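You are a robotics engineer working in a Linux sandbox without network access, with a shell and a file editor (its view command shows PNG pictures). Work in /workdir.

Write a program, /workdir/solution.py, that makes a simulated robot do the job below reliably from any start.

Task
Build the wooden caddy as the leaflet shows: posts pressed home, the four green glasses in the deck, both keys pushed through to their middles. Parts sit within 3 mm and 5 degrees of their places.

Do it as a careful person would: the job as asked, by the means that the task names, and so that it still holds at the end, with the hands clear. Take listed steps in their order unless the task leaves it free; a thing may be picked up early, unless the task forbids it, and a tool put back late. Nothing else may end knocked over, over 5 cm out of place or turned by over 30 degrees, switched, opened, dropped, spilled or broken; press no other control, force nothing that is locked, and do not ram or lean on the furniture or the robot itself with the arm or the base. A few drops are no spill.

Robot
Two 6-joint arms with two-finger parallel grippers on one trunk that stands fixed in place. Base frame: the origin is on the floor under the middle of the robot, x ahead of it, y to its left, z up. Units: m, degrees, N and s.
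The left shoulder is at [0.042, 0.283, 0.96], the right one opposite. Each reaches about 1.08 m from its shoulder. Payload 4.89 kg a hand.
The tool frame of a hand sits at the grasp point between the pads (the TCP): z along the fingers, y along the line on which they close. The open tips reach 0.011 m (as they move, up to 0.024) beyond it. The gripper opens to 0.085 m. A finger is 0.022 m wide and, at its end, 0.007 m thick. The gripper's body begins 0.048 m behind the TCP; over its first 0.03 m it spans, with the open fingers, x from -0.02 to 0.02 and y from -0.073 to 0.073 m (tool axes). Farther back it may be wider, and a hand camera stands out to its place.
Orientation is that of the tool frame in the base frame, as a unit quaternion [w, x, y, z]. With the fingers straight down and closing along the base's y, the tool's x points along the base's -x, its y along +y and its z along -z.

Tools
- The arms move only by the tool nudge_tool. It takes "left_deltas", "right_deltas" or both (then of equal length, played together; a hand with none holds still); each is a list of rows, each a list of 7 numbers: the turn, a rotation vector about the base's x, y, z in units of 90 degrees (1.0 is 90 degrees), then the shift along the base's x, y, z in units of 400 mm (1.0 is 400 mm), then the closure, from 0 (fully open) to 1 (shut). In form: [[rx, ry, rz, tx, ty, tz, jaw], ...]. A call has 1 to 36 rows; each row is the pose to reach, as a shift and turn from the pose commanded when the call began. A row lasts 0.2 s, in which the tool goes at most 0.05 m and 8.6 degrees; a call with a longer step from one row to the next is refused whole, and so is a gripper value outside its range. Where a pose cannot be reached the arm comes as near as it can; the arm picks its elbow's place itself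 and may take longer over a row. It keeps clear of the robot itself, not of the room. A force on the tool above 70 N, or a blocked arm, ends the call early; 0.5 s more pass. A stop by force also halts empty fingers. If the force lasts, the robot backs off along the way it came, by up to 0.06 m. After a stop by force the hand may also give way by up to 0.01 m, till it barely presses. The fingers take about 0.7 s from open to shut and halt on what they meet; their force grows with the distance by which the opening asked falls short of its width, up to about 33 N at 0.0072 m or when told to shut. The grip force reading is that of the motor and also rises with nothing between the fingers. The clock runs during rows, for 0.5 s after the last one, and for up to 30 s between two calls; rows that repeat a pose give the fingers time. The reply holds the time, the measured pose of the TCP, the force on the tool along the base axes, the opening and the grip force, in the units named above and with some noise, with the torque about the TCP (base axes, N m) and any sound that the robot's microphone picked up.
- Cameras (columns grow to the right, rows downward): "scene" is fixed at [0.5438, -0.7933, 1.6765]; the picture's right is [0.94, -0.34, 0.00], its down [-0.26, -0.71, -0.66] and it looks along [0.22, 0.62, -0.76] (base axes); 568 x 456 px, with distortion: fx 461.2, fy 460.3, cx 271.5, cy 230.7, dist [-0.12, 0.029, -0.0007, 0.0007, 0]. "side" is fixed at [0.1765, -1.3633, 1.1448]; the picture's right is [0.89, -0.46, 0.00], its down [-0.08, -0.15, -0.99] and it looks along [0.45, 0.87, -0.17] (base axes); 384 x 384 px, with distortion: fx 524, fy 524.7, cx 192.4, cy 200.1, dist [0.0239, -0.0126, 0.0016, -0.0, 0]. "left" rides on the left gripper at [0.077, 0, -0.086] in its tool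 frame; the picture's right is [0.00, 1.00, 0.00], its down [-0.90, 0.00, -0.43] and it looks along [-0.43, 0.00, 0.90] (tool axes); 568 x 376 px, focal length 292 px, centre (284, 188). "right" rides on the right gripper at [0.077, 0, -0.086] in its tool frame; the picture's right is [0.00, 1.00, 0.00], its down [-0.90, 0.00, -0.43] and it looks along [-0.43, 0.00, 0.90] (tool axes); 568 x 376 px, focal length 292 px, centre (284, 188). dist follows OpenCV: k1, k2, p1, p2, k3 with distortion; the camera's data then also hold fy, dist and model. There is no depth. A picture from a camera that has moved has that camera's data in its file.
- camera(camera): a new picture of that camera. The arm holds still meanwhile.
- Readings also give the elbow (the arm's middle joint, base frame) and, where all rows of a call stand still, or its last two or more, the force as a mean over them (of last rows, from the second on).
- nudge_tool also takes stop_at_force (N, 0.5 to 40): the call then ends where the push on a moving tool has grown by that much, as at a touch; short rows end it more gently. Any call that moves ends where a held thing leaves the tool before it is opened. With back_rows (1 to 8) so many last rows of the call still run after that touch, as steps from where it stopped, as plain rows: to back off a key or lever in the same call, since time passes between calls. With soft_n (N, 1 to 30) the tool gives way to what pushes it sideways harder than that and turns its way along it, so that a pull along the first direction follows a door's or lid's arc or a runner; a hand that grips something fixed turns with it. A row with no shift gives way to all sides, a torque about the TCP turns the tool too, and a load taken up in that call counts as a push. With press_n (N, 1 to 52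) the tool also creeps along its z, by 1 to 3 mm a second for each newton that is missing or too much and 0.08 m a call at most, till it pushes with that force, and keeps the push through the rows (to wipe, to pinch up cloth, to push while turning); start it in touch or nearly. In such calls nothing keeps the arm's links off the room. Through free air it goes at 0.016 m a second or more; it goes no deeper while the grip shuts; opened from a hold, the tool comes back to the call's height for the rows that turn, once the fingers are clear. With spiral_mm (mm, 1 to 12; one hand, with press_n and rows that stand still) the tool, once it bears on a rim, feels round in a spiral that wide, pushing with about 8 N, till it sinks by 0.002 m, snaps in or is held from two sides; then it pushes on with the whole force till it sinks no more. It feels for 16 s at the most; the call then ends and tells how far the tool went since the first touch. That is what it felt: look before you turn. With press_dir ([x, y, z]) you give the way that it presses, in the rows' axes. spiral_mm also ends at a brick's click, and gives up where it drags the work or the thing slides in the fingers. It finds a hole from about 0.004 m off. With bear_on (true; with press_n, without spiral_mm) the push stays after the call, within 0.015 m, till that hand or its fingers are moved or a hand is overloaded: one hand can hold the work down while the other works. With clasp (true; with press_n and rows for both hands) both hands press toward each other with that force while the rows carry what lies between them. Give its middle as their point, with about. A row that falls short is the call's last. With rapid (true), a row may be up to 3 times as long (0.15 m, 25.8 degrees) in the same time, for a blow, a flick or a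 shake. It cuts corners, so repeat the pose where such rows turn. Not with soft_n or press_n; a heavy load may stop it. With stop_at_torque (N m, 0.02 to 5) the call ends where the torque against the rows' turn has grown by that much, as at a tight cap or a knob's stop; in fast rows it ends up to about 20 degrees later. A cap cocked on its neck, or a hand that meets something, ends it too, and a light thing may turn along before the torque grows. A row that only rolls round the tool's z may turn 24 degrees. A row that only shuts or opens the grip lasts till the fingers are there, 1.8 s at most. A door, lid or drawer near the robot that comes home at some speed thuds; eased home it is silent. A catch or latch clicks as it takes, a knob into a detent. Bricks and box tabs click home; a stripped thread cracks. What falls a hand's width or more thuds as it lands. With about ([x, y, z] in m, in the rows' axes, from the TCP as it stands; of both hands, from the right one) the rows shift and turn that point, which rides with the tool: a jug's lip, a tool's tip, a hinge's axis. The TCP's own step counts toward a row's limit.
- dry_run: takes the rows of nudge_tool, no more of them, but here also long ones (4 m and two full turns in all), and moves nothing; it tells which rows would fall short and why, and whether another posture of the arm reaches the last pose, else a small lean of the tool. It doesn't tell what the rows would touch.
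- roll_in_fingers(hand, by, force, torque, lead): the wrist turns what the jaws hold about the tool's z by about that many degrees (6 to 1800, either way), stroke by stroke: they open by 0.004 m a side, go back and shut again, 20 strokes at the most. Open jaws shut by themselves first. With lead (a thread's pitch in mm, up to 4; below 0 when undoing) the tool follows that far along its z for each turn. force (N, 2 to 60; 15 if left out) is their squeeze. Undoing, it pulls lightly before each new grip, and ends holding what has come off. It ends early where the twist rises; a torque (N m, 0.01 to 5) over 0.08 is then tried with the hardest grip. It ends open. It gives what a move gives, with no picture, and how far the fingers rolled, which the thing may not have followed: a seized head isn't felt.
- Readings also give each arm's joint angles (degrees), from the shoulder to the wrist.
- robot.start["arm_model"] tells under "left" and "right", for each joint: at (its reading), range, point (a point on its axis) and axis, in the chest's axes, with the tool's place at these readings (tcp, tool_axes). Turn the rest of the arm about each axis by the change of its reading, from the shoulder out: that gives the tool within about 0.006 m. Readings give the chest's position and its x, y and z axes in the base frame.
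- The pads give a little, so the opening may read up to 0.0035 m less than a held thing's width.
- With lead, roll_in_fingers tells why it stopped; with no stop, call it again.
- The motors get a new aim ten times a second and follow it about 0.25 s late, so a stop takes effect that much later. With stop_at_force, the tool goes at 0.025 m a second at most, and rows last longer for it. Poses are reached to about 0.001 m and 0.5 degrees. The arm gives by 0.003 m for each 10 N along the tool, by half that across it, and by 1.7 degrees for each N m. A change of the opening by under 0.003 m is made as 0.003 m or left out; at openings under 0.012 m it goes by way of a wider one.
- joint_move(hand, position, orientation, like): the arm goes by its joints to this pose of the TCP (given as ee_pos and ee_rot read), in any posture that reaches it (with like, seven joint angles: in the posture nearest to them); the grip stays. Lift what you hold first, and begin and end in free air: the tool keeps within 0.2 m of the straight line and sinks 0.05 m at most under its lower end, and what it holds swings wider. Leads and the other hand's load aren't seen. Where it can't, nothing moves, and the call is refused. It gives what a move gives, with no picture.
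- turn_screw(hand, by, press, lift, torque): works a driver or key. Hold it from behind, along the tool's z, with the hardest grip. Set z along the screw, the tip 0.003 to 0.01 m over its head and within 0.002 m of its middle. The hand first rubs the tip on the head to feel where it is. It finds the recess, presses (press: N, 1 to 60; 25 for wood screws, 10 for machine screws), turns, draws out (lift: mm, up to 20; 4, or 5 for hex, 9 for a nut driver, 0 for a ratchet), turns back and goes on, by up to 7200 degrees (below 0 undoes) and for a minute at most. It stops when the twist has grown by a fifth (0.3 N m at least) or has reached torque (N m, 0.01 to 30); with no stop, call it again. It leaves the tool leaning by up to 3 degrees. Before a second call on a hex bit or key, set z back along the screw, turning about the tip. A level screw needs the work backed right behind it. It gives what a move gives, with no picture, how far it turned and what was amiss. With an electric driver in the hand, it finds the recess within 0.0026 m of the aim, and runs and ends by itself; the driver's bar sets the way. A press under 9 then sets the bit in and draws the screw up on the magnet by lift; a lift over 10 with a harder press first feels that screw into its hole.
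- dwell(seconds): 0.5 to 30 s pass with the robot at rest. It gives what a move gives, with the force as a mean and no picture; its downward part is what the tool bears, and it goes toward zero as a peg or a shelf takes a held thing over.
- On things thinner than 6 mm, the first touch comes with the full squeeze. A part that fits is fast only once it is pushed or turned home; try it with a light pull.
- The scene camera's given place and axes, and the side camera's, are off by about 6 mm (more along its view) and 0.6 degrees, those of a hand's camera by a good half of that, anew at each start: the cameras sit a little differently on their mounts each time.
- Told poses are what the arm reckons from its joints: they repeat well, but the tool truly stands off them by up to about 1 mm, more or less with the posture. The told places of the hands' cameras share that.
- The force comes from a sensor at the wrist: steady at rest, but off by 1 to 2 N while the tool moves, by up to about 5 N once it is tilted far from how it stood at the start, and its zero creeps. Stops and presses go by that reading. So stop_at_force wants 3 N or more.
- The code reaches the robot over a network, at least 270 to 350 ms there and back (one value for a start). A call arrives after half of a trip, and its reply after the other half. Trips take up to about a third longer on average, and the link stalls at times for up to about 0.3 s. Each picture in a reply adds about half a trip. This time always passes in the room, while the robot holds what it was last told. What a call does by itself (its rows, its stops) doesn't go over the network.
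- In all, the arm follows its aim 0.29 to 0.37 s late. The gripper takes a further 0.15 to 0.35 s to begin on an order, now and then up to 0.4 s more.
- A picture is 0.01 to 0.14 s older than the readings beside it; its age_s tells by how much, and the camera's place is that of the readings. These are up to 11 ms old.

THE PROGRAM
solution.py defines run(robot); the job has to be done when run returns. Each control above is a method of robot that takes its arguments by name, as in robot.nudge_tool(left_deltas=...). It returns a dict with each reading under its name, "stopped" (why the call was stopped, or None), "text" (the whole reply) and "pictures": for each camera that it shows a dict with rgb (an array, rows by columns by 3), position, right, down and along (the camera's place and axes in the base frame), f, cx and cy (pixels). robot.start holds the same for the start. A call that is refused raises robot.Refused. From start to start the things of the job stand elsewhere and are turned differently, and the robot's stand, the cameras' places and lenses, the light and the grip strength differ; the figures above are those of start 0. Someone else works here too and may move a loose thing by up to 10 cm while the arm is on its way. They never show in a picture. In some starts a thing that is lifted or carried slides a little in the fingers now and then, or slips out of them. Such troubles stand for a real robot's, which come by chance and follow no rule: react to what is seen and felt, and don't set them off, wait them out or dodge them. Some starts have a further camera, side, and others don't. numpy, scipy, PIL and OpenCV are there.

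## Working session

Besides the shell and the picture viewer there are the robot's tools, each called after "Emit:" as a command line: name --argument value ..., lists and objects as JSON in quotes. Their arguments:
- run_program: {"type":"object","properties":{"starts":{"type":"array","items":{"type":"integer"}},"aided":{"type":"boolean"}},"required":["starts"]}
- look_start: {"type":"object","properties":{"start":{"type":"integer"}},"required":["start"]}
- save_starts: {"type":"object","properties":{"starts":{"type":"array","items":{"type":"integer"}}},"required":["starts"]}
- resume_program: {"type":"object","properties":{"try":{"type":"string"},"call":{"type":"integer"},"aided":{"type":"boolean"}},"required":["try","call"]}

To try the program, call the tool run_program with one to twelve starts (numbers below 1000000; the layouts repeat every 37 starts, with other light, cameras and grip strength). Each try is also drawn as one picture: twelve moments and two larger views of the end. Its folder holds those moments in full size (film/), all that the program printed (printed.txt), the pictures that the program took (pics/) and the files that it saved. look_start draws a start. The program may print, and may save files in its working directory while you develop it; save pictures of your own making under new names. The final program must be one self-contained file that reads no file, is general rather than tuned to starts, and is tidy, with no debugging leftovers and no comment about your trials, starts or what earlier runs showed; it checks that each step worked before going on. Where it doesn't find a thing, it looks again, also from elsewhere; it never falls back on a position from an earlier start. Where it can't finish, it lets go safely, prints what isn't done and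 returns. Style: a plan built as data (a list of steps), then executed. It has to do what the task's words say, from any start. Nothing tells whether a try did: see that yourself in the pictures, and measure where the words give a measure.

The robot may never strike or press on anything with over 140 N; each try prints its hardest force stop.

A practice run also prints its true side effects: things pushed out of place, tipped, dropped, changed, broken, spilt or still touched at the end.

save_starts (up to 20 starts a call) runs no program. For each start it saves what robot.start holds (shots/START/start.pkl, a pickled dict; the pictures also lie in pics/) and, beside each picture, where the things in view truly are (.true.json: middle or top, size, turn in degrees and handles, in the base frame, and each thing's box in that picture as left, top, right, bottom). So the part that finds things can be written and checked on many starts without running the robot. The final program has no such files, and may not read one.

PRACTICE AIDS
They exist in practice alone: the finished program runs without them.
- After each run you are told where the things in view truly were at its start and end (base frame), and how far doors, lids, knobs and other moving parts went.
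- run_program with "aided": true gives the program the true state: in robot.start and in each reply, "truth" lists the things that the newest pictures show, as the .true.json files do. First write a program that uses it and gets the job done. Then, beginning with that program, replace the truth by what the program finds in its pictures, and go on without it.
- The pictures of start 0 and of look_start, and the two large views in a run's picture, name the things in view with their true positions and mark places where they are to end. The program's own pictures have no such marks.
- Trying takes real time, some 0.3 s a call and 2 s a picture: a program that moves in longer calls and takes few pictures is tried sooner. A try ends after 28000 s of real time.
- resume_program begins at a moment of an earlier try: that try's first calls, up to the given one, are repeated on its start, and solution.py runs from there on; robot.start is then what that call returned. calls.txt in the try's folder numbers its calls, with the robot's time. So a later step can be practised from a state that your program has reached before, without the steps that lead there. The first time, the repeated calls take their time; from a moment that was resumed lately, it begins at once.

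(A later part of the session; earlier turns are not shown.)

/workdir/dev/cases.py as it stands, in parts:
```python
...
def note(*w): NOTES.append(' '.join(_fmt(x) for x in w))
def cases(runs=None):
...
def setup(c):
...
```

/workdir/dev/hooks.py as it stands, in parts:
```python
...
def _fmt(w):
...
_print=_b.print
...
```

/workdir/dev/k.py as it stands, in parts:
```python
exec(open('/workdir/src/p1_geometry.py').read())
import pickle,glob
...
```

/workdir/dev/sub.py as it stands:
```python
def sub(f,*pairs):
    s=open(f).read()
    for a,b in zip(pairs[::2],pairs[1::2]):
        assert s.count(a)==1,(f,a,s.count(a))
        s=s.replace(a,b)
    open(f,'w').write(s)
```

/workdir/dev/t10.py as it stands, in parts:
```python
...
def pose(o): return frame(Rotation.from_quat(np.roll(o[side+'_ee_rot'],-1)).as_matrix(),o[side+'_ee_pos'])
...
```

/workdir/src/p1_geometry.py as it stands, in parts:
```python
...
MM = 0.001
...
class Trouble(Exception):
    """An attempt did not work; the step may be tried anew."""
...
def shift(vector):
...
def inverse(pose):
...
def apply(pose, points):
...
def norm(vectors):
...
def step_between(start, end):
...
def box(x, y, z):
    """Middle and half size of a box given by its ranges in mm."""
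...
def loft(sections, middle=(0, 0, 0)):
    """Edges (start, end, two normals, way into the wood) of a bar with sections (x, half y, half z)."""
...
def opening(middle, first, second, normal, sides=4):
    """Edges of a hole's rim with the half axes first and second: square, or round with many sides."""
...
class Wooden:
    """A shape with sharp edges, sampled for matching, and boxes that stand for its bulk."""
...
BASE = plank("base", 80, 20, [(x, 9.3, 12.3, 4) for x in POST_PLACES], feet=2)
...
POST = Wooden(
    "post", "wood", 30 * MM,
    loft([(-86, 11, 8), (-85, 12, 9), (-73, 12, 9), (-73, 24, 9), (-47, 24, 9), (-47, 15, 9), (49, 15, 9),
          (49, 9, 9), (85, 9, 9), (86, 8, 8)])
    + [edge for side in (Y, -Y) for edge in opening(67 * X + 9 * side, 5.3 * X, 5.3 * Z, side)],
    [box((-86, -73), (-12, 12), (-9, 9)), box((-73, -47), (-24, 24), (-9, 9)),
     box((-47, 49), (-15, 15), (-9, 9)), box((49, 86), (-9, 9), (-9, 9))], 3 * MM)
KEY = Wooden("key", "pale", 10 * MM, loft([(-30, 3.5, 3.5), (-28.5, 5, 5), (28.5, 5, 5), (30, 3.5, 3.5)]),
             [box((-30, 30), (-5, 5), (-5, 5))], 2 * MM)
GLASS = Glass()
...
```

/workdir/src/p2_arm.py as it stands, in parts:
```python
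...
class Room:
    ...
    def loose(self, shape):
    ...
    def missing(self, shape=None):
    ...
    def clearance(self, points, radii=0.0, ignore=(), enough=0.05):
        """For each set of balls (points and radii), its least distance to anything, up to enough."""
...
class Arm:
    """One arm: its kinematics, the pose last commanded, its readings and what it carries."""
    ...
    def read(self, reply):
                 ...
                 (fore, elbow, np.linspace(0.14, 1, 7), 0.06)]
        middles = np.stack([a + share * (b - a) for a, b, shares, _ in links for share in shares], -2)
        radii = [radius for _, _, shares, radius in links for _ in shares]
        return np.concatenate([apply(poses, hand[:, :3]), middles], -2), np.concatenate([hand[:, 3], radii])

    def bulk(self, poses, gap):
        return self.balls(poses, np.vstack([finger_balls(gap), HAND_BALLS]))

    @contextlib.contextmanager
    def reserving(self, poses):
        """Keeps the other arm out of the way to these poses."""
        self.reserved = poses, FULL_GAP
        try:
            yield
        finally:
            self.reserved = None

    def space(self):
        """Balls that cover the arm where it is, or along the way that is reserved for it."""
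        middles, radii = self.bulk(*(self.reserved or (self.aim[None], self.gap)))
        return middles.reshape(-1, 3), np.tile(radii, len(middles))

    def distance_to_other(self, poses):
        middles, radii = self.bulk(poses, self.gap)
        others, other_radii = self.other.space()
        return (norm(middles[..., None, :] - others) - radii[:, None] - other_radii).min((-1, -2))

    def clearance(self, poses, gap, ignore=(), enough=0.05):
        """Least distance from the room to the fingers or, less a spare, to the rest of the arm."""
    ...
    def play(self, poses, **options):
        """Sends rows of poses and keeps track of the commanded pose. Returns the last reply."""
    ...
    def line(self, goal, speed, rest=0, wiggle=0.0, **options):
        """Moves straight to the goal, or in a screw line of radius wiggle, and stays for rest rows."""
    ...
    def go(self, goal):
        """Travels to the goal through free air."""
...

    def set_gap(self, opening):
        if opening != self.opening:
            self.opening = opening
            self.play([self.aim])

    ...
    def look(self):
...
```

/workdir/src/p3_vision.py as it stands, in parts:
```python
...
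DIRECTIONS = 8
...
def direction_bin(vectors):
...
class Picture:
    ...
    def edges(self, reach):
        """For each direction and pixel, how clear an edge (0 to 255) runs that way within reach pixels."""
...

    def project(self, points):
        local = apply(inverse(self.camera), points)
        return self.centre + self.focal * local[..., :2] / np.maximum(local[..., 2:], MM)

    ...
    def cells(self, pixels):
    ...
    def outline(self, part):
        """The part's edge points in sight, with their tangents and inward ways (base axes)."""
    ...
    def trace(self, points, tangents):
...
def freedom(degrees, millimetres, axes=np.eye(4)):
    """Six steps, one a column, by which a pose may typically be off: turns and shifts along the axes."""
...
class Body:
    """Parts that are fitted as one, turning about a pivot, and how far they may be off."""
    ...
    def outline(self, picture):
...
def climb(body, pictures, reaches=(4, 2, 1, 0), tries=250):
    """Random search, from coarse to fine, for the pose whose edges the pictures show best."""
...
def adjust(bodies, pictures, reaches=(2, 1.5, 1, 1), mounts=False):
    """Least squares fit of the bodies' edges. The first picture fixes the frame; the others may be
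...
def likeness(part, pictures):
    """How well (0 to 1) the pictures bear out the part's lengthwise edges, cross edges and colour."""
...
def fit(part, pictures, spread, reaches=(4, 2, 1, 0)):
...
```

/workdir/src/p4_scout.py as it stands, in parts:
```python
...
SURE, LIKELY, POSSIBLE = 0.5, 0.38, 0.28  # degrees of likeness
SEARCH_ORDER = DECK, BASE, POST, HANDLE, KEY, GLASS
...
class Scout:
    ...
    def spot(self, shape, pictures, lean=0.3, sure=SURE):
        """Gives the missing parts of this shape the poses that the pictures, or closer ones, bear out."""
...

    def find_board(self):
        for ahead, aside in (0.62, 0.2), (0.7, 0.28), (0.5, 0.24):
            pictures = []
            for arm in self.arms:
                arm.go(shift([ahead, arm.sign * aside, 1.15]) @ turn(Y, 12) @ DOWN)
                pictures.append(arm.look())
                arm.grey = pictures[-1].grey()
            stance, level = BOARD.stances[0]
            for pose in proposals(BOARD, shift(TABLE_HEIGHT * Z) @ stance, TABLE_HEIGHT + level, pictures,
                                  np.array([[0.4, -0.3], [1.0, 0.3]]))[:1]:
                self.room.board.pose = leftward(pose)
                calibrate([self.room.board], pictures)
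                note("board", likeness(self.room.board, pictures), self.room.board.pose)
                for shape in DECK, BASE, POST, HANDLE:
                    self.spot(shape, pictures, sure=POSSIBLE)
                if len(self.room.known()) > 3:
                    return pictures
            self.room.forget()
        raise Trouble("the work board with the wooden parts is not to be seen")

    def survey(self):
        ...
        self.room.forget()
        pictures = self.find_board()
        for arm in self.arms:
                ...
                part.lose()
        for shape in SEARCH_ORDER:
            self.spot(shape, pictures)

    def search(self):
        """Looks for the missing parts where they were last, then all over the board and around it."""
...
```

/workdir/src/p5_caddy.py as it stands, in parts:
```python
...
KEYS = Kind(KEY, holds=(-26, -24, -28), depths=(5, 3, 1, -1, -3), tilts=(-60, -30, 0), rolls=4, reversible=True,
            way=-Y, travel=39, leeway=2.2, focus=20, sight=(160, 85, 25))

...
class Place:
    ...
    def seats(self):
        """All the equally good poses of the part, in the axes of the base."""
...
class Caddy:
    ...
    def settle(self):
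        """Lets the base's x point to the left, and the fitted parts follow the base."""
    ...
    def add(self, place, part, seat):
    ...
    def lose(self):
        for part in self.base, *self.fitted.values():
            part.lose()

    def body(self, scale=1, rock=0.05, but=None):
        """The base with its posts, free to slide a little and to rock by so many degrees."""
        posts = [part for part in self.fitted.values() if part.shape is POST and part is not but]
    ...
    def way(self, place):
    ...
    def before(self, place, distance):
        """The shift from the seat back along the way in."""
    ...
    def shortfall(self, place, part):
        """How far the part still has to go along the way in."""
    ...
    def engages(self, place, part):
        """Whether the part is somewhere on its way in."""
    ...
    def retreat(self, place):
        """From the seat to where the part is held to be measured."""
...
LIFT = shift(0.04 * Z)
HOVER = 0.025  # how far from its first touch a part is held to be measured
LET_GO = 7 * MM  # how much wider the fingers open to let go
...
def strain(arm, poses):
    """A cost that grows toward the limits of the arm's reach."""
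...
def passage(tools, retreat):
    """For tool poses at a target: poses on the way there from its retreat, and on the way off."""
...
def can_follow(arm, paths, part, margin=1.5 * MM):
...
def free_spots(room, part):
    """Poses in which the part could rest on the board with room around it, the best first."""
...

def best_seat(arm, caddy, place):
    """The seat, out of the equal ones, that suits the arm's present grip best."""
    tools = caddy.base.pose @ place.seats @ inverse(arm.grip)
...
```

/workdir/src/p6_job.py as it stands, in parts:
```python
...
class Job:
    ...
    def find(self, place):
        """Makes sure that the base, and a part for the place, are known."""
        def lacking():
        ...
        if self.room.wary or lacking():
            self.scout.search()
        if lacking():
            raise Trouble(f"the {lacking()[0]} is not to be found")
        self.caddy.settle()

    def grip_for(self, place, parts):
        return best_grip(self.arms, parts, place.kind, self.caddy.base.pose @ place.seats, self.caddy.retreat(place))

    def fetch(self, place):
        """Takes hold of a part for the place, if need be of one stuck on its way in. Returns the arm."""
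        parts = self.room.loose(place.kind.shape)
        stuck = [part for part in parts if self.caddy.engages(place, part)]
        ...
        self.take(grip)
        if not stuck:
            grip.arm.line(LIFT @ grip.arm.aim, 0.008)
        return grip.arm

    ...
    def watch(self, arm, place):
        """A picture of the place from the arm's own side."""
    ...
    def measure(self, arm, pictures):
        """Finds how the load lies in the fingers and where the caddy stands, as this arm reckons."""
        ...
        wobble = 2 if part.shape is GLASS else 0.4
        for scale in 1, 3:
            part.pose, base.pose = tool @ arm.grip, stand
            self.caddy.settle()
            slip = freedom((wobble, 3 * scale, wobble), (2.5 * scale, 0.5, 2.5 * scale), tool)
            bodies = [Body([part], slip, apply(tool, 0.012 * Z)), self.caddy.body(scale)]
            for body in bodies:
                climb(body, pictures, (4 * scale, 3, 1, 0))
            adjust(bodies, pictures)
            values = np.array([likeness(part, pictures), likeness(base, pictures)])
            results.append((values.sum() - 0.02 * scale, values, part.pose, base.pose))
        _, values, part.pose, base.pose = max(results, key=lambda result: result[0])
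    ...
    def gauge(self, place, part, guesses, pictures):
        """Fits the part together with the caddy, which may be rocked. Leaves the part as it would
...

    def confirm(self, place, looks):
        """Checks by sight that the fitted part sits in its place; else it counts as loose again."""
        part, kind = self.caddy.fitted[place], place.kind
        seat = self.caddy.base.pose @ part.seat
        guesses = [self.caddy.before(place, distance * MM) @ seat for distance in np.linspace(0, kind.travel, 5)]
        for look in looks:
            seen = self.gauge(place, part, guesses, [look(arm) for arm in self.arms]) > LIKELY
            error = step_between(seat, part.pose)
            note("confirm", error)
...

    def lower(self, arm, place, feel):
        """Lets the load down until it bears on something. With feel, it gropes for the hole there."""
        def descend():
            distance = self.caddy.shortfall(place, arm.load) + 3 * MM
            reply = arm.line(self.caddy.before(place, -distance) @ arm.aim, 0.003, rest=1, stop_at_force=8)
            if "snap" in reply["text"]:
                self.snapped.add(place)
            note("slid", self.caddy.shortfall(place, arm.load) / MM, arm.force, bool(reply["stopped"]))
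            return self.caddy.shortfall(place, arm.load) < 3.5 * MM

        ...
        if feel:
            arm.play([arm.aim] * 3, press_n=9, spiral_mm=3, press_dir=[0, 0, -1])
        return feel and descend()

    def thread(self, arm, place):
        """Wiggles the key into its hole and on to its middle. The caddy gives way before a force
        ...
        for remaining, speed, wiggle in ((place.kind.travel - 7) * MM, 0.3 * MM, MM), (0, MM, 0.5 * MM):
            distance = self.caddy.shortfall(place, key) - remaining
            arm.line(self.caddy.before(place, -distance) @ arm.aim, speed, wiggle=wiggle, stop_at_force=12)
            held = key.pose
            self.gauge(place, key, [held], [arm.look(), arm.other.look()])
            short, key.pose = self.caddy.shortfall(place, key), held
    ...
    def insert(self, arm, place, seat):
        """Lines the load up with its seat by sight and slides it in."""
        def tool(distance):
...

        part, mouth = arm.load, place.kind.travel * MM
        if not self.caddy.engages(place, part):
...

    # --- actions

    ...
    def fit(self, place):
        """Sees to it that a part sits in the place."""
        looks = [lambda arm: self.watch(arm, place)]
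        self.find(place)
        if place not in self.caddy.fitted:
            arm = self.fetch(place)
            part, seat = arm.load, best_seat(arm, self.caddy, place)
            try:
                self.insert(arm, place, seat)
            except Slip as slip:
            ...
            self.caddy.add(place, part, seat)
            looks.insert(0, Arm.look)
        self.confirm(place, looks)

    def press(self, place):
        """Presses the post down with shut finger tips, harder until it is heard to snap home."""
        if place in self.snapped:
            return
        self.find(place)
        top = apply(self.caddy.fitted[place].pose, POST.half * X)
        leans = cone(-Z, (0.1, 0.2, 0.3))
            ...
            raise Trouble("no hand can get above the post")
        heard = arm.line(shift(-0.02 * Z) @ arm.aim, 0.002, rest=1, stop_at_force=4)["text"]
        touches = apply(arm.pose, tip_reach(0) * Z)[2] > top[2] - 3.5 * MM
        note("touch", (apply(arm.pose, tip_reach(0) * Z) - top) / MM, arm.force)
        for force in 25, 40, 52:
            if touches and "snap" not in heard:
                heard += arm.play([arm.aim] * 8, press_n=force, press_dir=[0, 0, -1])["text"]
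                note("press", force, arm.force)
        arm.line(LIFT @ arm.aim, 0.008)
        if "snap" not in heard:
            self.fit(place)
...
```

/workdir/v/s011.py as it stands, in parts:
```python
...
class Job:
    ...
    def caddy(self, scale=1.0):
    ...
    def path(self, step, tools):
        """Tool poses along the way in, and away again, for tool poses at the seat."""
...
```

View /workdir/v/m.png

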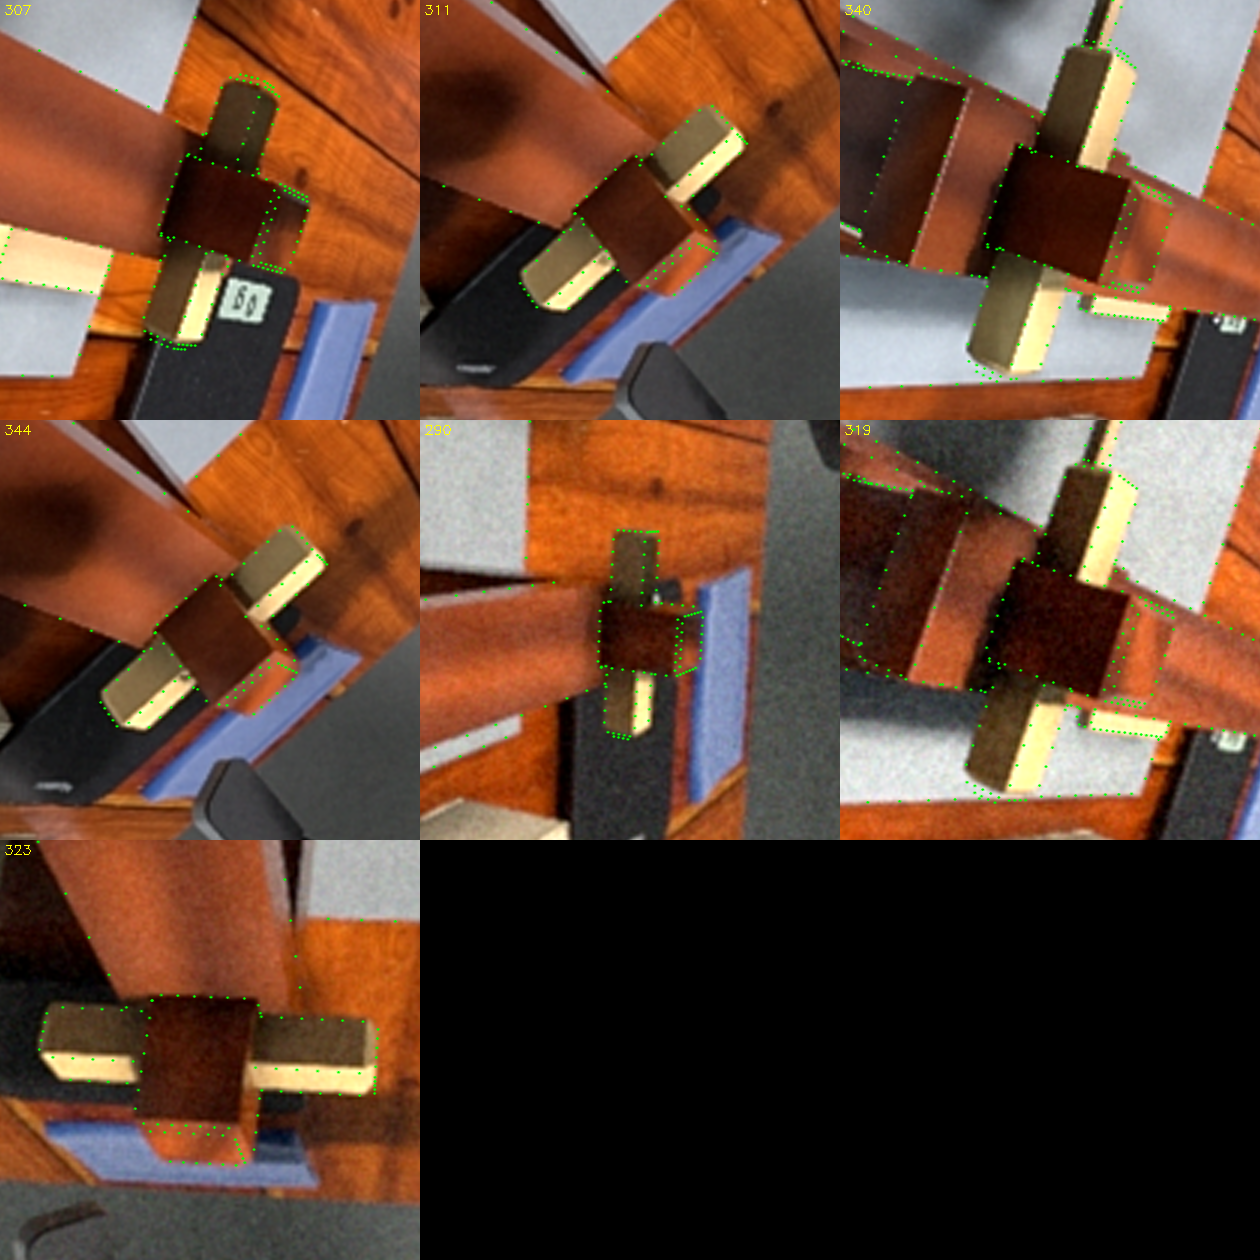

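```bash
cd /workdir; cat > dev/t16.py <<'EOF'
exec(open('dev/cases.py').read())
def ends(part,pics,sel):
    o=[]
    for p in pics:
        pts,tg,_=p.outline(part);k=sel(apply(inverse(part.pose),pts)[:,0]*1000)&(np.abs(tg@part.pose[:3,0])<.1)
        if k.any():
            px,w=p.trace(pts[k],tg[k]);o+=list(p.edges(0)[(direction_bin(w),*p.cells(px))]/255)
    return np.mean(o) if o else np.nan
def post(a,b,top):
    lo=[(-a-b,12-b,9-b),(-a,12,9)] if not top else [(-86,11,8),(-85,12,9)]
    hi=[(a,9,9),(a+b,9-b,9-b)] if top else [(85,9,9),(86,8,8)]
    return Wooden("post","wood",30*MM,loft(lo+[(-73,12,9),(-73,24,9),(-47,24,9),(-47,15,9),(49,15,9),(49,9,9)]+hi)+[e for s in(Y,-Y) for e in opening(67*X+9*s,5.3*X,5.3*Z,s)],POST.solids,1.5*MM)
K=[(30,1.5),(31,1.5),(31,1),(31.2,1.2),(31.5,1.5),(31.5,2),(32,2)];PP=[(84,2),(85,1),(85.5,1),(86,1),(86,1.5),(86,2)]
R={'key':[],'foot':[],'top':[]}
for c in cases():
    if c['shape']=='key' and c['kind']=='gauge' and len(c['guesses'])>1:
        job,arm,part,pics=setup(c);out=[]
        for h,ch in K:
            part.shape=Wooden("key", "pale", 10 * MM, loft([(-h, 5-ch, 5-ch), (ch-h, 5, 5), (h-ch, 5, 5), (h, 5-ch, 5-ch)]),[box((-30, 30), (-5, 5), (-5, 5))], 2 * MM)
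            part.pose=c['guesses'][0];fit(part,pics,freedom(1.5,1.5));out.append(ends(part,pics,lambda x:abs(x)>25))
        R['key'].append(out)
    if c['shape']=='post':
        job,arm,part,pics=setup(c);top=c['kind']=='gauge'
        if not top: job.measure(arm,pics)
        P=part.pose;out=[]
        for a,b in PP:
            part.shape=post(a,b,top);part.pose=P;fit(part,pics,freedom(1,1),(2,1,0));out.append(ends(part,pics,lambda x:x>80 if top else x<-80))
        R['top' if top else 'foot'].append(out)
_print(K,PP)
for k,v in R.items(): _print(k,len(v),np.nanmean(v,0).round(3)*100)
EOF
python3 dev/t16.py
```

```text
[(30, 1.5), (31, 1.5), (31, 1), (31.2, 1.2), (31.5, 1.5), (31.5, 2), (32, 2)] [(84, 2), (85, 1), (85.5, 1), (86, 1), (86, 1.5), (86, 2)]
key 29 [36.4 41.6 41.7 41.  42.  40.6 40.7]
foot 39 [27.4 37.7 35.9 24.9 24.3 24.2]
top 18 [56.5 46.  49.1 43.1 46.7 56.2]
```

```bash
cd /workdir; python3 - <<'EOF'
import sys;sys.path.insert(0,'dev')
from sub import sub
sub('src/p1_geometry.py','(49, 9, 9), (85, 9, 9), (86, 8, 8)])','(49, 9, 9), (84, 9, 9), (86, 7, 7)])',
'loft([(-30, 3.5, 3.5), (-28.5, 5, 5), (28.5, 5, 5), (30, 3.5, 3.5)])','loft([(-31.3, 3.6, 3.6), (-30, 5, 5), (30, 5, 5), (31.3, 3.6, 3.6)])')
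sub('src/p5_caddy.py','travel=39','travel=40')
EOF
cat > dev/t17.py <<'EOF'
exec(open('dev/cases.py').read())
for c in cases(sys.argv[2:]):
    if c['kind']!='measure' or c['shape'] not in sys.argv[1]: continue
    job,arm,part,pictures=setup(c);base=job.caddy.base;stand=base.pose;tool=pictures[0].tool;out=[]
    wobble = 2 if part.shape is GLASS else 0.4
    for scale,reaches in (1,(1,0)),(1,(4,3,1,0)),(3,(12,3,1,0)):
        part.pose, base.pose = tool @ arm.grip, stand
        job.caddy.settle()
        slip = freedom((wobble, 3 * scale, wobble), (2.5 * scale, 0.5, 2.5 * scale), tool)
        bodies = [Body([part], slip, apply(tool, 0.012 * Z)), job.caddy.body(scale)]
        if len(reaches)>2: climb(bodies[0], pictures, reaches)
        climb(bodies[1], pictures, (4*scale,3,1,0))
        adjust(bodies, pictures)
        tip=apply(inverse(base.pose)@part.pose,part.shape.half*X*[[1],[-1]])*1000
        out.append((likeness(part,pictures),likeness(base,pictures),tip,step_between(arm.grip,inverse(tool)@part.pose)))
    b=max(out,key=lambda o:o[0]+o[1])
    dev=[norm(o[2]-b[2]).max() for o in out]
    if max(dev)>.5 or b[0]<.5: _print(c['run'][4:],c['n'],c['shape'],' | '.join('%.2f %.2f d%.1f'%(o[0],o[1],d) for o,d in zip(out,dev)),_fmt(b[3]))
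EOF
python3 dev/t17.py key,post,deck,handle,glass 3 68 50 52 54 > /tmp/a & python3 dev/t17.py key,post,deck,handle,glass 59 65 66 71 >/tmp/b; wait; cat /tmp/a /tmp/b; python3 dev/sum.py 014 50 52 54 59 65 66 71 | grep -o "start[0-9]*\|#[0-9]* [a-z]*caught [a-z]* *[0-9.]*" | tr '\n' ';'
```

```text
start3 100 post 0.26 0.82 d4.5 | 0.73 0.85 d0.0 | 0.73 0.86 d0.0 <-0.035 0.63 -0.00|2.69 -0.058 2.73>
start3 149 deck 0.56 0.81 d3.4 | 0.74 0.81 d0.3 | 0.74 0.81 d0.0 <-0.046 -0.25 0.049|-0.045 -0.097 0.21>
start3 173 glass 0.65 0.70 d2.6 | 0.68 0.70 d0.4 | 0.68 0.70 d0.0 <0.13 -0.85 -0.030|-1.39 -0.11 0.77>
start3 177 glass 0.62 0.70 d0.6 | 0.63 0.70 d0.5 | 0.64 0.70 d0.0 <-0.24 0.96 0.035|0.37 0.16 0.61>
start3 196 glass 0.68 0.72 d0.0 | 0.68 0.72 d0.5 | 0.67 0.72 d0.6 <-0.62 -0.56 0.16|-0.74 0.27 0.45>
start3 200 glass 0.60 0.72 d0.8 | 0.60 0.71 d1.5 | 0.60 0.73 d0.0 <-1.13 1.09 0.13|1.23 0.92 -0.50>
start3 222 glass 0.62 0.67 d1.6 | 0.67 0.67 d0.8 | 0.68 0.67 d0.0 <-0.39 -2.74 0.11|-0.70 0.34 0.86>
start3 226 glass 0.68 0.69 d0.0 | 0.67 0.69 d0.9 | 0.67 0.69 d0.6 <0.100 0.17 -0.029|0.30 -0.035 -0.31>
start3 249 glass 0.58 0.63 d1.2 | 0.60 0.64 d0.1 | 0.61 0.63 d0.0 <0.98 -2.13 -0.40|-0.55 -0.71 0.29>
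start3 297 key 0.69 0.82 d0.5 | 0.69 0.82 d0.7 | 0.70 0.84 d0.0 <-0.018 1.35 0.015|0.92 -0.14 -1.31>
start3 301 key 0.59 0.83 d1.3 | 0.65 0.84 d0.1 | 0.66 0.84 d0.0 <-0.032 1.25 -0.014|1.17 -0.076 -1.50>
start3 326 key 0.74 0.85 d1.2 | 0.78 0.85 d0.2 | 0.79 0.85 d0.0 <-0.00 0.65 0.11|1.72 0.047 -2.06>
start3 330 key 0.63 0.83 d2.3 | 0.70 0.84 d0.0 | 0.70 0.84 d0.1 <-0.075 0.81 -0.012|1.26 -0.092 -1.62>
start68 139 glass 0.67 0.70 d0.0 | 0.65 0.70 d1.2 | 0.65 0.70 d1.2 <0.020 0.20 -0.009|0.22 -0.038 -0.096>
start68 186 glass 0.56 0.75 d1.9 | 0.56 0.75 d1.9 | 0.58 0.76 d0.0 <0.026 -0.68 -0.00|0.27 -0.031 -1.38>
start68 223 glass 0.65 0.78 d1.7 | 0.65 0.78 d0.0 | 0.65 0.78 d0.0 <0.60 -0.12 -0.094|-0.94 -0.45 1.17>
start68 270 key 0.73 0.85 d0.0 | 0.72 0.85 d0.3 | 0.72 0.85 d0.7 <-0.028 0.91 0.011|0.77 -0.13 -0.87>
start68 300 key 0.68 0.86 d1.6 | 0.74 0.86 d0.0 | 0.74 0.86 d0.1 <-0.062 1.28 -0.057|1.68 -0.29 -1.88>
start50 128 deck 0.52 0.79 d0.7 | 0.52 0.79 d0.3 | 0.52 0.79 d0.0 <0.031 -0.061 0.21|-0.18 0.15 0.53>
start50 152 glass 0.63 0.63 d1.0 | 0.65 0.63 d0.3 | 0.65 0.64 d0.0 <0.30 0.069 -0.025|0.31 -0.071 -0.51>
start50 156 glass 0.59 0.62 d1.7 | 0.58 0.63 d1.0 | 0.60 0.63 d0.0 <0.53 0.53 -0.030|0.68 -0.29 -0.37>
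start50 175 glass 0.63 0.69 d0.9 | 0.64 0.69 d0.0 | 0.64 0.69 d0.2 <1.33 -0.90 0.012|-0.64 -0.78 0.26>
start50 200 glass 0.65 0.67 d0.0 | 0.64 0.67 d0.4 | 0.63 0.67 d0.5 <0.61 0.23 -0.16|0.32 -0.38 -0.11>
start50 204 glass 0.57 0.67 d1.3 | 0.60 0.67 d0.0 | 0.60 0.67 d0.2 <0.058 -1.24 -0.024|-0.17 -0.015 -1.09>
start50 226 glass 0.39 0.61 d3.6 | 0.64 0.60 d0.0 | 0.64 0.60 d0.2 <0.51 -3.06 -0.11|-2.49 -0.57 -1.25>
start50 305 key 0.70 0.72 d2.1 | 0.71 0.71 d0.0 | 0.71 0.71 d0.0 <-0.11 0.75 -0.020|1.41 -0.050 -1.42>
start52 138 deck 0.24 0.80 d4.8 | 0.59 0.80 d0.0 | 0.59 0.80 d0.0 <0.006 -0.010 -0.054|0.55 0.13 4.11>
start52 162 glass 0.65 0.70 d0.7 | 0.66 0.70 d0.0 | 0.64 0.69 d0.6 <-0.92 0.18 0.075|0.18 0.45 -0.74>
start52 166 glass 0.54 0.67 d0.6 | 0.56 0.68 d0.0 | 0.55 0.68 d0.2 <-0.27 0.13 0.017|0.14 0.11 -0.058>
start52 185 glass 0.43 0.69 d2.9 | 0.64 0.70 d0.0 | 0.63 0.69 d0.2 <-0.013 -0.064 -0.00|0.40 0.039 -4.10>
start52 189 glass 0.56 0.70 d1.8 | 0.56 0.69 d0.0 | 0.56 0.70 d0.0 <0.12 1.22 0.010|0.068 0.043 1.34>
start52 210 glass 0.24 0.71 d5.1 | 0.61 0.71 d0.2 | 0.61 0.71 d0.0 <0.13 -2.30 -0.021|-1.38 -0.23 -5.30>
start52 245 glass 0.60 0.66 d0.0 | 0.59 0.66 d0.6 | 0.59 0.65 d0.6 <-0.54 0.32 -0.047|1.27 0.21 -0.73>
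start52 324 key 0.65 0.77 d0.9 | 0.69 0.77 d0.0 | 0.70 0.77 d0.0 <0.020 3.33 0.025|1.90 -0.56 -0.56>
start52 328 key 0.76 0.76 d0.0 | 0.73 0.75 d1.9 | 0.73 0.75 d2.0 <-0.11 0.70 -0.10|-0.15 0.16 0.034>
start54 109 deck 0.49 0.81 d0.0 | 0.49 0.81 d0.1 | 0.49 0.81 d0.1 <0.069 -0.00 -0.017|-0.015 0.00 0.081>
start54 167 glass 0.62 0.68 d0.0 | 0.62 0.68 d0.0 | 0.62 0.68 d1.2 <0.008 0.15 -0.00|0.16 -0.013 -0.14>
start54 188 glass 0.55 0.55 d0.9 | 0.59 0.52 d0.0 | 0.59 0.52 d1.8 <-0.63 -0.41 0.22|-0.36 0.32 0.76>
start54 192 glass 0.55 0.56 d0.0 | 0.53 0.56 d0.5 | 0.54 0.56 d1.6 <-0.35 -0.051 0.13|-0.20 0.20 0.21>
start54 213 glass 0.56 0.57 d1.4 | 0.61 0.58 d0.0 | 0.61 0.57 d0.1 <0.53 -0.52 -0.21|-0.32 -0.73 -0.89>
start54 264 key 0.55 0.68 d0.8 | 0.56 0.68 d0.2 | 0.56 0.67 d0.0 <0.011 1.25 0.009|0.91 0.061 -0.69>
start54 289 key 0.54 0.77 d2.0 | 0.67 0.78 d0.0 | 0.67 0.78 d0.0 <-0.062 1.45 -0.12|1.50 -0.16 -1.52>
start59 134 glass 0.64 0.61 d0.6 | 0.64 0.61 d0.0 | 0.64 0.61 d0.1 <-0.11 -0.19 0.007|-0.13 0.11 -0.006>
start59 179 glass 0.56 0.64 d1.1 | 0.59 0.64 d0.0 | 0.56 0.64 d1.3 <1.73 -0.69 -0.46|-1.28 -1.04 1.17>
start59 183 glass 0.65 0.64 d0.0 | 0.61 0.63 d1.7 | 0.61 0.63 d1.8 <-0.00 0.15 0.054|0.68 -0.054 -0.96>
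start59 204 glass 0.62 0.68 d1.5 | 0.65 0.68 d0.7 | 0.65 0.68 d0.0 <0.14 -1.19 -0.026|-1.43 -0.28 1.41>
start59 208 glass 0.69 0.69 d1.2 | 0.69 0.69 d0.2 | 0.69 0.69 d0.0 <-0.18 0.38 0.056|0.35 0.043 -0.22>
start59 254 key 0.55 0.71 d3.9 | 0.65 0.73 d0.2 | 0.64 0.74 d0.0 <0.057 1.18 0.099|1.34 -0.45 -1.56>
start59 262 key 0.63 0.77 d0.0 | 0.58 0.76 d4.3 | 0.60 0.76 d4.4 <-0.00 0.11 0.025|0.33 -0.037 -1.06>
start59 287 key 0.73 0.83 d3.4 | 0.76 0.83 d0.1 | 0.76 0.83 d0.0 <0.034 0.70 0.13|1.34 -0.29 -1.05>
start59 291 key 0.64 0.82 d2.4 | 0.67 0.82 d0.1 | 0.68 0.82 d0.0 <0.013 1.14 0.077|1.21 -0.21 -1.36>
start65 114 deck 0.48 0.78 d0.0 | 0.47 0.78 d0.2 | 0.47 0.78 d0.2 <0.084 0.099 -0.13|0.82 0.11 -0.058>
start65 118 deck 0.47 0.80 d0.7 | 0.49 0.79 d0.2 | 0.49 0.79 d0.0 <-0.071 0.13 0.009|0.047 -0.014 -0.075>
start65 124 deck 0.43 0.78 d3.3 | 0.51 0.78 d0.0 | 0.51 0.78 d0.4 <0.063 -1.52 0.056|0.047 -0.029 -0.054>
start65 149 glass 0.59 0.67 d0.3 | 0.59 0.67 d0.0 | 0.59 0.67 d0.6 <-0.065 0.16 0.00|0.29 0.090 -0.22>
start65 169 glass 0.48 0.70 d1.2 | 0.62 0.70 d0.2 | 0.63 0.70 d0.0 <1.27 -0.41 0.009|-1.43 -0.43 -2.35>
start65 173 glass 0.57 0.69 d0.2 | 0.57 0.68 d1.0 | 0.57 0.70 d0.0 <0.33 -0.57 0.014|-0.43 -0.12 0.23>
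start65 198 glass 0.57 0.69 d0.7 | 0.57 0.73 d0.0 | 0.57 0.73 d0.1 <0.15 -0.25 -0.074|-0.008 -0.20 -0.13>
start65 220 glass 0.59 0.65 d1.7 | 0.64 0.64 d0.0 | 0.64 0.64 d0.1 <1.09 -0.26 -0.27|-1.19 -0.94 -0.12>
start65 224 glass 0.57 0.65 d0.0 | 0.56 0.65 d1.3 | 0.52 0.65 d2.5 <-0.21 0.36 0.00|0.099 0.25 0.19>
start65 247 handle 0.71 0.70 d0.0 | 0.71 0.70 d0.6 | 0.71 0.70 d0.7 <0.009 0.007 -0.015|-0.29 -0.009 0.37>
start65 270 key 0.61 0.76 d0.2 | 0.53 0.76 d5.2 | 0.62 0.77 d0.0 <-0.011 1.23 -0.00|0.20 -0.10 -0.48>
start65 278 key 0.55 0.79 d3.5 | 0.65 0.80 d0.6 | 0.65 0.81 d0.0 <-0.005 4.73 -0.023|4.17 -0.058 -2.45>
start65 307 key 0.63 0.72 d2.1 | 0.67 0.70 d0.0 | 0.67 0.70 d0.0 <-0.041 0.89 0.057|0.93 -0.28 -1.22>
start65 333 key 0.57 0.76 d0.0 | 0.56 0.76 d0.3 | 0.52 0.76 d4.5 <-0.024 0.54 -0.007|-0.41 -0.021 -0.68>
start65 337 key 0.44 0.75 d0.0 | 0.32 0.73 d5.3 | 0.32 0.73 d5.6 <0.00 1.24 -0.009|0.69 -0.11 -0.18>
start66 143 glass 0.55 0.67 d1.4 | 0.58 0.66 d0.1 | 0.59 0.66 d0.0 <0.34 -1.18 -0.18|-1.47 0.43 0.83>
start66 147 glass 0.46 0.69 d1.0 | 0.47 0.69 d0.9 | 0.47 0.69 d0.0 <-0.36 -0.067 0.050|-0.23 0.44 0.29>
start66 167 glass 0.68 0.74 d2.6 | 0.71 0.73 d0.0 | 0.71 0.73 d0.0 <1.30 -0.66 -0.33|-1.59 -0.44 1.01>
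start66 171 glass 0.65 0.72 d0.8 | 0.65 0.72 d0.0 | 0.63 0.72 d1.2 <0.068 -0.12 -0.00|-0.067 -0.057 0.057>
start66 192 glass 0.66 0.73 d0.0 | 0.64 0.73 d0.8 | 0.64 0.73 d1.0 <0.50 0.059 -0.25|-0.67 0.061 0.43>
start66 196 glass 0.58 0.74 d2.3 | 0.60 0.74 d0.0 | 0.59 0.74 d1.4 <0.41 -0.62 -0.14|-1.06 -0.35 0.85>
start66 241 handle 0.68 0.86 d0.6 | 0.68 0.88 d0.0 | 0.68 0.86 d0.6 <-0.017 -0.19 0.056|-0.47 0.15 0.032>
start66 245 handle 0.54 0.87 d0.0 | 0.53 0.87 d0.5 | 0.53 0.86 d1.0 <0.031 -0.014 0.061|-0.33 0.010 0.45>
start71 140 glass 0.61 0.66 d1.6 | 0.61 0.66 d1.6 | 0.62 0.66 d0.0 <-0.013 0.85 0.005|-0.034 0.019 1.22>
start71 160 glass 0.67 0.74 d1.8 | 0.67 0.74 d2.3 | 0.68 0.74 d0.0 <1.08 -0.64 0.007|-0.40 -0.59 0.51>
start71 186 glass 0.66 0.68 d1.2 | 0.66 0.68 d0.0 | 0.66 0.68 d0.7 <1.02 -1.37 -0.25|-0.99 -0.53 0.19>
start71 265 key 0.67 0.80 d0.9 | 0.67 0.80 d0.2 | 0.69 0.80 d0.0 <-0.022 1.22 0.010|0.77 0.094 -1.10>
start71 290 key 0.59 0.79 d3.0 | 0.70 0.78 d0.0 | 0.70 0.79 d0.0 <-0.097 1.28 -0.12|1.95 -0.14 -1.90>
start71 294 key 0.76 0.80 d2.1 | 0.76 0.80 d0.0 | 0.74 0.80 d0.0 <-0.12 1.14 -0.13|0.88 -0.045 -1.16>
start50;#51 caught p 10.7;start52;start54;start59;#258 keycaught 44.2;start65;#120 caught d 130.6;#126 caught d 131.1;#274 keycaught 43.3;start66;start71;
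```

```bash
cd /workdir; python3 - <<'EOF'
import sys;sys.path.insert(0,'dev')
from sub import sub
sub('src/p3_vision.py','''    def project(self, points):
''','''    def discount(self, part):
        """Wipes out the part's edges, lest they be taken for those of another."""
        points, tangents, _ = self.outline(part)
        bins = direction_bin(self.trace(points, tangents)[1])
        strokes = np.stack([self.project(points + way * MM * tangents) for way in (-3, 3)], 1).round().astype(np.int32)
        self.spread_edges = {0: self.edges(0)}
        for k, plane in enumerate(self.edges(0)):
            cv2.polylines(plane, list(strokes[(bins - k + 1) % DIRECTIONS < 3]), False, 0, 3)

    def project(self, points):
''')
sub('src/p4_scout.py','''    def find_board(self):
''','''    def spot_all(self, pictures, lean=0.3):
        for picture in pictures:
            picture.discount(self.room.board)  # its strips look like keys
        for shape in SEARCH_ORDER:
            self.spot(shape, pictures, lean)

    def find_board(self):
''','''                part.lose()
        for shape in SEARCH_ORDER:
            self.spot(shape, pictures)
''','''                part.lose()
        self.spot_all(pictures)
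''','''                for shape in SEARCH_ORDER:
                    self.spot(shape, pictures, lean=3)
''','''                self.spot_all(pictures, lean=3)
''')
sub('src/p2_arm.py','''    def set_gap(self, opening):
''','''    @contextlib.contextmanager
    def backing_out(self, way, outside):
        """In case of trouble, draws the load back against its way in, as far as the pose outside."""
        try:
            yield
        except Trouble:
            if self.load:
                self.line(shift(way * ((outside - self.aim)[:3, 3] @ way)) @ self.aim, 0.004)
            raise

    def set_gap(self, opening):
''')
sub('src/p6_job.py','''            self.scout.search()
        if lacking():
            raise Trouble(f"the {lacking()[0]} is not to be found")
        self.caddy.settle()
''','''            self.scout.search()
        if self.room.loose(BASE):
            self.caddy.settle()
            strays = [part for part in self.room.missing(place.kind.shape) if part.last_seen is not None]
            if strays and place not in self.caddy.fitted:  # it may have got into its place
                self.caddy.add(place, strays[0], place.seats[0])
                with contextlib.suppress(Trouble):
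                    self.confirm(place)
        if lacking():
            raise Trouble(f"the {lacking()[0]} is not to be found")
''','''        if not stuck:
            grip.arm.line(LIFT @ grip.arm.aim, 0.008)
''','''        if stuck:
            grip.arm.source = resting_place(grip.arm, place.kind)
        else:
            grip.arm.line(LIFT @ grip.arm.aim, 0.008)
''','''        for scale in 1, 3:
''','''        for scale in 0.4, 1, 3:
''','self.caddy.body(scale)]','self.caddy.body(max(scale, 1))]','(4 * scale, 3, 1, 0))','[reach for reach in (12, 4, 2, 1, 0) if reach <= 4 * scale])',
'values.sum() - 0.02 * scale','values.sum() - 0.01 * scale',
'''    def confirm(self, place, looks):
        """Checks by sight that the fitted part sits in its place; else it counts as loose again."""
''','''    def confirm(self, place, glance=False):
        """Checks by sight that the fitted part sits in its place; else it counts as loose again.
        With glance, the hands first look from where they are."""
''','''        for look in looks:
            seen = self.gauge(place, part, guesses, [look(arm) for arm in self.arms]) > LIKELY
''','''        for stay in (True, False) if glance else (False,):
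            pictures = [arm.look() if stay else self.watch(arm, place) for arm in self.arms]
            seen = self.gauge(place, part, guesses, pictures) > LIKELY
''','''            part.lose()
        raise Trouble(f"the {part.shape.name} does not sit''','''            part.lose()
            if likeness(self.caddy.base, pictures) < SURE:
                self.caddy.lose()
        raise Trouble(f"the {part.shape.name} does not sit''',
'''    def lower(self, arm, place, feel):
''','''    def listen(self, place, reply):
        if "snap" in reply["text"]:
            self.snapped.add(place)

    def lower(self, arm, place, feel):
''','''            distance = self.caddy.shortfall(place, arm.load) + 3 * MM
            reply = arm.line(self.caddy.before(place, -distance) @ arm.aim, 0.003, rest=1, stop_at_force=8)
            if "snap" in reply["text"]:
                self.snapped.add(place)
            note("slid", self.caddy.shortfall(place, arm.load) / MM, arm.force, bool(reply["stopped"]))
''','''            beyond = self.caddy.before(place, -self.caddy.shortfall(place, arm.load) - 3 * MM)
            self.listen(place, arm.line(beyond @ arm.aim, 0.003, rest=1, stop_at_force=8))
            note("slid", self.caddy.shortfall(place, arm.load) / MM, arm.force)
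''','''            arm.play([arm.aim] * 3, press_n=9, spiral_mm=3, press_dir=[0, 0, -1])
''','''            self.listen(place, arm.play([arm.aim] * 3, press_n=9, spiral_mm=3, press_dir=[0, 0, -1]))
''','''            distance = self.caddy.shortfall(place, key) - remaining
''','''            distance = self.caddy.shortfall(place, key) - remaining
            if remaining and distance < 0:
                continue
''')
s=open('src/p6_job.py').read()
a,b=s.index('        part, mouth = arm.load'),s.index('    # --- actions')
s=s[:a]+'''        part, mouth, is_key = arm.load, place.kind.travel * MM, place.kind is KEYS
        begun = self.caddy.engages(place, part)
        if not begun:
            arm.go(tool(mouth + HOVER))
        with arm.backing_out(self.caddy.way(place), tool(mouth + HOVER)):
            with arm.reserving(passage(tool(0), self.caddy.retreat(place))):
                beside = self.watch(arm.other, place)
            if not (begun and is_key):
                self.measure(arm, [arm.look(), beside])
            elif self.thread(arm, place):
                return
            for turn_number in range(4):
                if not can_follow(arm, passage(tool(0), self.caddy.retreat(place)), part, -MM):
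                    note("cannot follow")
                    break
                distance = (mouth if is_key else min(self.caddy.shortfall(place, part), mouth)) + 6 * MM
                arm.line(tool(distance + 6 * MM), 0.004)
                arm.line(tool(distance), 0.003)
                self.measure(arm, [arm.look(), arm.other.look()])
                arm.line(tool(distance - 4 * MM), 0.002)
                note("entry", step_between(arm.pose, tool(distance - 4 * MM)))
                if self.thread(arm, place) if is_key else self.lower(arm, place, turn_number > 0):
                    return
            raise Trouble(f"the {part.shape.name} does not go in")

'''+s[b:]
open('src/p6_job.py','w').write(s)
sub('src/p6_job.py','''        looks = [lambda arm: self.watch(arm, place)]
        self.find(place)
        if place not in self.caddy.fitted:
''','''        self.find(place)
        empty = place not in self.caddy.fitted
        if empty:
''','''            looks.insert(0, Arm.look)
        self.confirm(place, looks)
''','''        self.confirm(place, glance=empty)
''','''        if place in self.snapped:
            return
        self.find(place)
''','''        self.find(place)
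        if place not in self.caddy.fitted:
            self.fit(place)
        if place in self.snapped:
            return
''','''        heard = arm.line(shift(-0.02 * Z) @ arm.aim, 0.002, rest=1, stop_at_force=4)["text"]
''','''        self.listen(place, arm.line(shift(-0.02 * Z) @ arm.aim, 0.002, rest=1, stop_at_force=4))
''','''            if touches and "snap" not in heard:
                heard += arm.play([arm.aim] * 8, press_n=force, press_dir=[0, 0, -1])["text"]
''','''            if touches and place not in self.snapped:
                self.listen(place, arm.play([arm.aim] * 8, press_n=force, press_dir=[0, 0, -1]))
''','if "snap" not in heard:','if place not in self.snapped:')
sub('src/p5_caddy.py','''def best_seat(arm, caddy, place):
''','''def resting_place(arm, kind):
    """A free spot's pose in which the arm can put its load down with its present grip."""
    poses = np.concatenate([spot @ kind.symmetries for spot in free_spots(arm.room, arm.load)[:12]])
    paths = passage(poses @ inverse(arm.grip), LIFT[:3, 3])
    free = arm.clearance(paths, kind.shape.width + LET_GO, enough=MM).min(-1)
    return poses[np.argmin(strain(arm, paths).sum(-1) - free / MM)]


def best_seat(arm, caddy, place):
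''')
EOF
cat dev/t6.py | head -70
```

```text
exec(open('dev/lib.py').read())
os.environ['REPLAY']='1';exec(open('dev/hooks.py').read())
import json
def truth(s):
    T=[]
    for f in glob.glob(f'shots/{s}/pics/*.true.json'):
        j=json.load(open(f))
        for t in (j if isinstance(j,list) else j['things']):
            if not any(u['name']==t['name'] and norm(np.array(u['centre'])-t['centre'])<.01 for u in T): T.append(t)
    return T
class Sim:
    "kinematic stand-in: no pictures"
    Refused=KeyError
    def __init__(s,start): s.start=start;s.rows=0
    def nudge_tool(s,**k):
        o=dict(stopped=None,text='snap' if 'press_n' in k else '')
        for a in s.job.arms:
            p,g=a.pose,a.gap
            if a.side+'_deltas' in k:
                r=np.array(k[a.side+'_deltas']);s.rows+=len(r);P=nudged(a.aim,np.vstack([np.zeros(6),r[:,:6]])*np.repeat([np.pi/2,.4],3));d=step_between(P[:-1],P[1:])
                assert norm(d[:,3:]).max()<.05 and np.degrees(norm(d[:,:3])).max()<8.6
                p=P[-1];g=a.opening or s.width
                if k.get('stop_at_force')==4: p=shift(.005*Z)@p
                if k.get('stop_at_force') in (6,8) and a.load: p=shift(.003*Z)@p
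            o.update({a.side+'_ee_rot':np.roll(Rotation.from_matrix(p[:3,:3]).as_quat(),1),a.side+'_ee_pos':p[:3,3],a.side+'_ft_force':[0,0,0],a.side+'_finger_gap':g})
        return o
def blind():
    G=globals();G['fit']=lambda *a:None;G['likeness']=lambda *a:1.;Arm.look=lambda s:None;Job.measure=lambda *a:None
    Job.gauge=lambda *a:1.;Scout.search=lambda s:setattr(s.room,'wary',False);G['note']=lambda *a:None;G['checkpoint']=lambda *a:None
def setup(s):
    sim=Sim(pickle.load(open(f'shots/{s}/start.pkl','rb')));job=sim.job=Job(sim)
    T=truth(s);K=[('caddy deck',0,0,783),('caddy base',115,0,779),('caddy handle',-80,0,785),('long grey work board',45,0,769),('pale key',155,225,784),('pale key',155,285,784),('caddy post',-17,217,778),('caddy post',-17,295,778)]
    o=[np.array(t['centre'])-np.array(k[1:])*MM for k in K[:4] for t in T if t['name']==k[0]][0]
    B,parts=true_parts([t for t in T if 'green' in t['name']]+[dict(name=k[0],centre=o+np.array(k[1:])*MM) for k in K]);job.room.board.pose=B
    for q in parts:
        for p in job.room.missing(q.shape)[:1]: p.pose=q.pose
    for p in job.room.loose(GLASS):
        dx=(p.middle-job.room.board.middle)[0]
        if p.middle[2]<.79 and (dx>.145 or (s==8 and dx>-.01)): p.pose=nudged(p.pose,np.array([0,0,.35 if s!=8 else -.2,0,0,0]))
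    job.room.wary=False
    return sim,job
if __name__=='__main__':
    blind();og=Job.take
    def g(s,G):
        arm,part,grasp,gap=G.arm,G.part,G.grasp,G.opening
        out.append('%s%d/%d'%(arm.side[0],(gap-part.shape.width)*1000+.5,np.degrees(np.arccos(-(part.pose@grasp)[2,2].clip(-1,1)))));og(s,G)
    Job.take=g
    for s in map(int,sys.argv[1:]):
        sim,job=setup(s);t=time.time();out=[p.shape.name+'?' for p in job.room.missing()]
        for step in PLAN[1:]:
            sim.width=step.place.kind.shape.width if step.action is Job.fit else 0
            try: step.action(job,step.place)
            except Trouble as e:
                out.append(f'[{step.name}: {e}]')
                for a in job.arms: a.load=None
                if step.place not in job.caddy.fitted: job.caddy.add(step.place,[p for p in job.room.parts if p.shape is step.place.kind.shape and p.seat is None][0],step.place.seats[0])
        _print(s,_fmt(job.caddy.base.middle[:2]),*out,sim.rows,'%.0fs'%(time.time()-t),flush=True)
```

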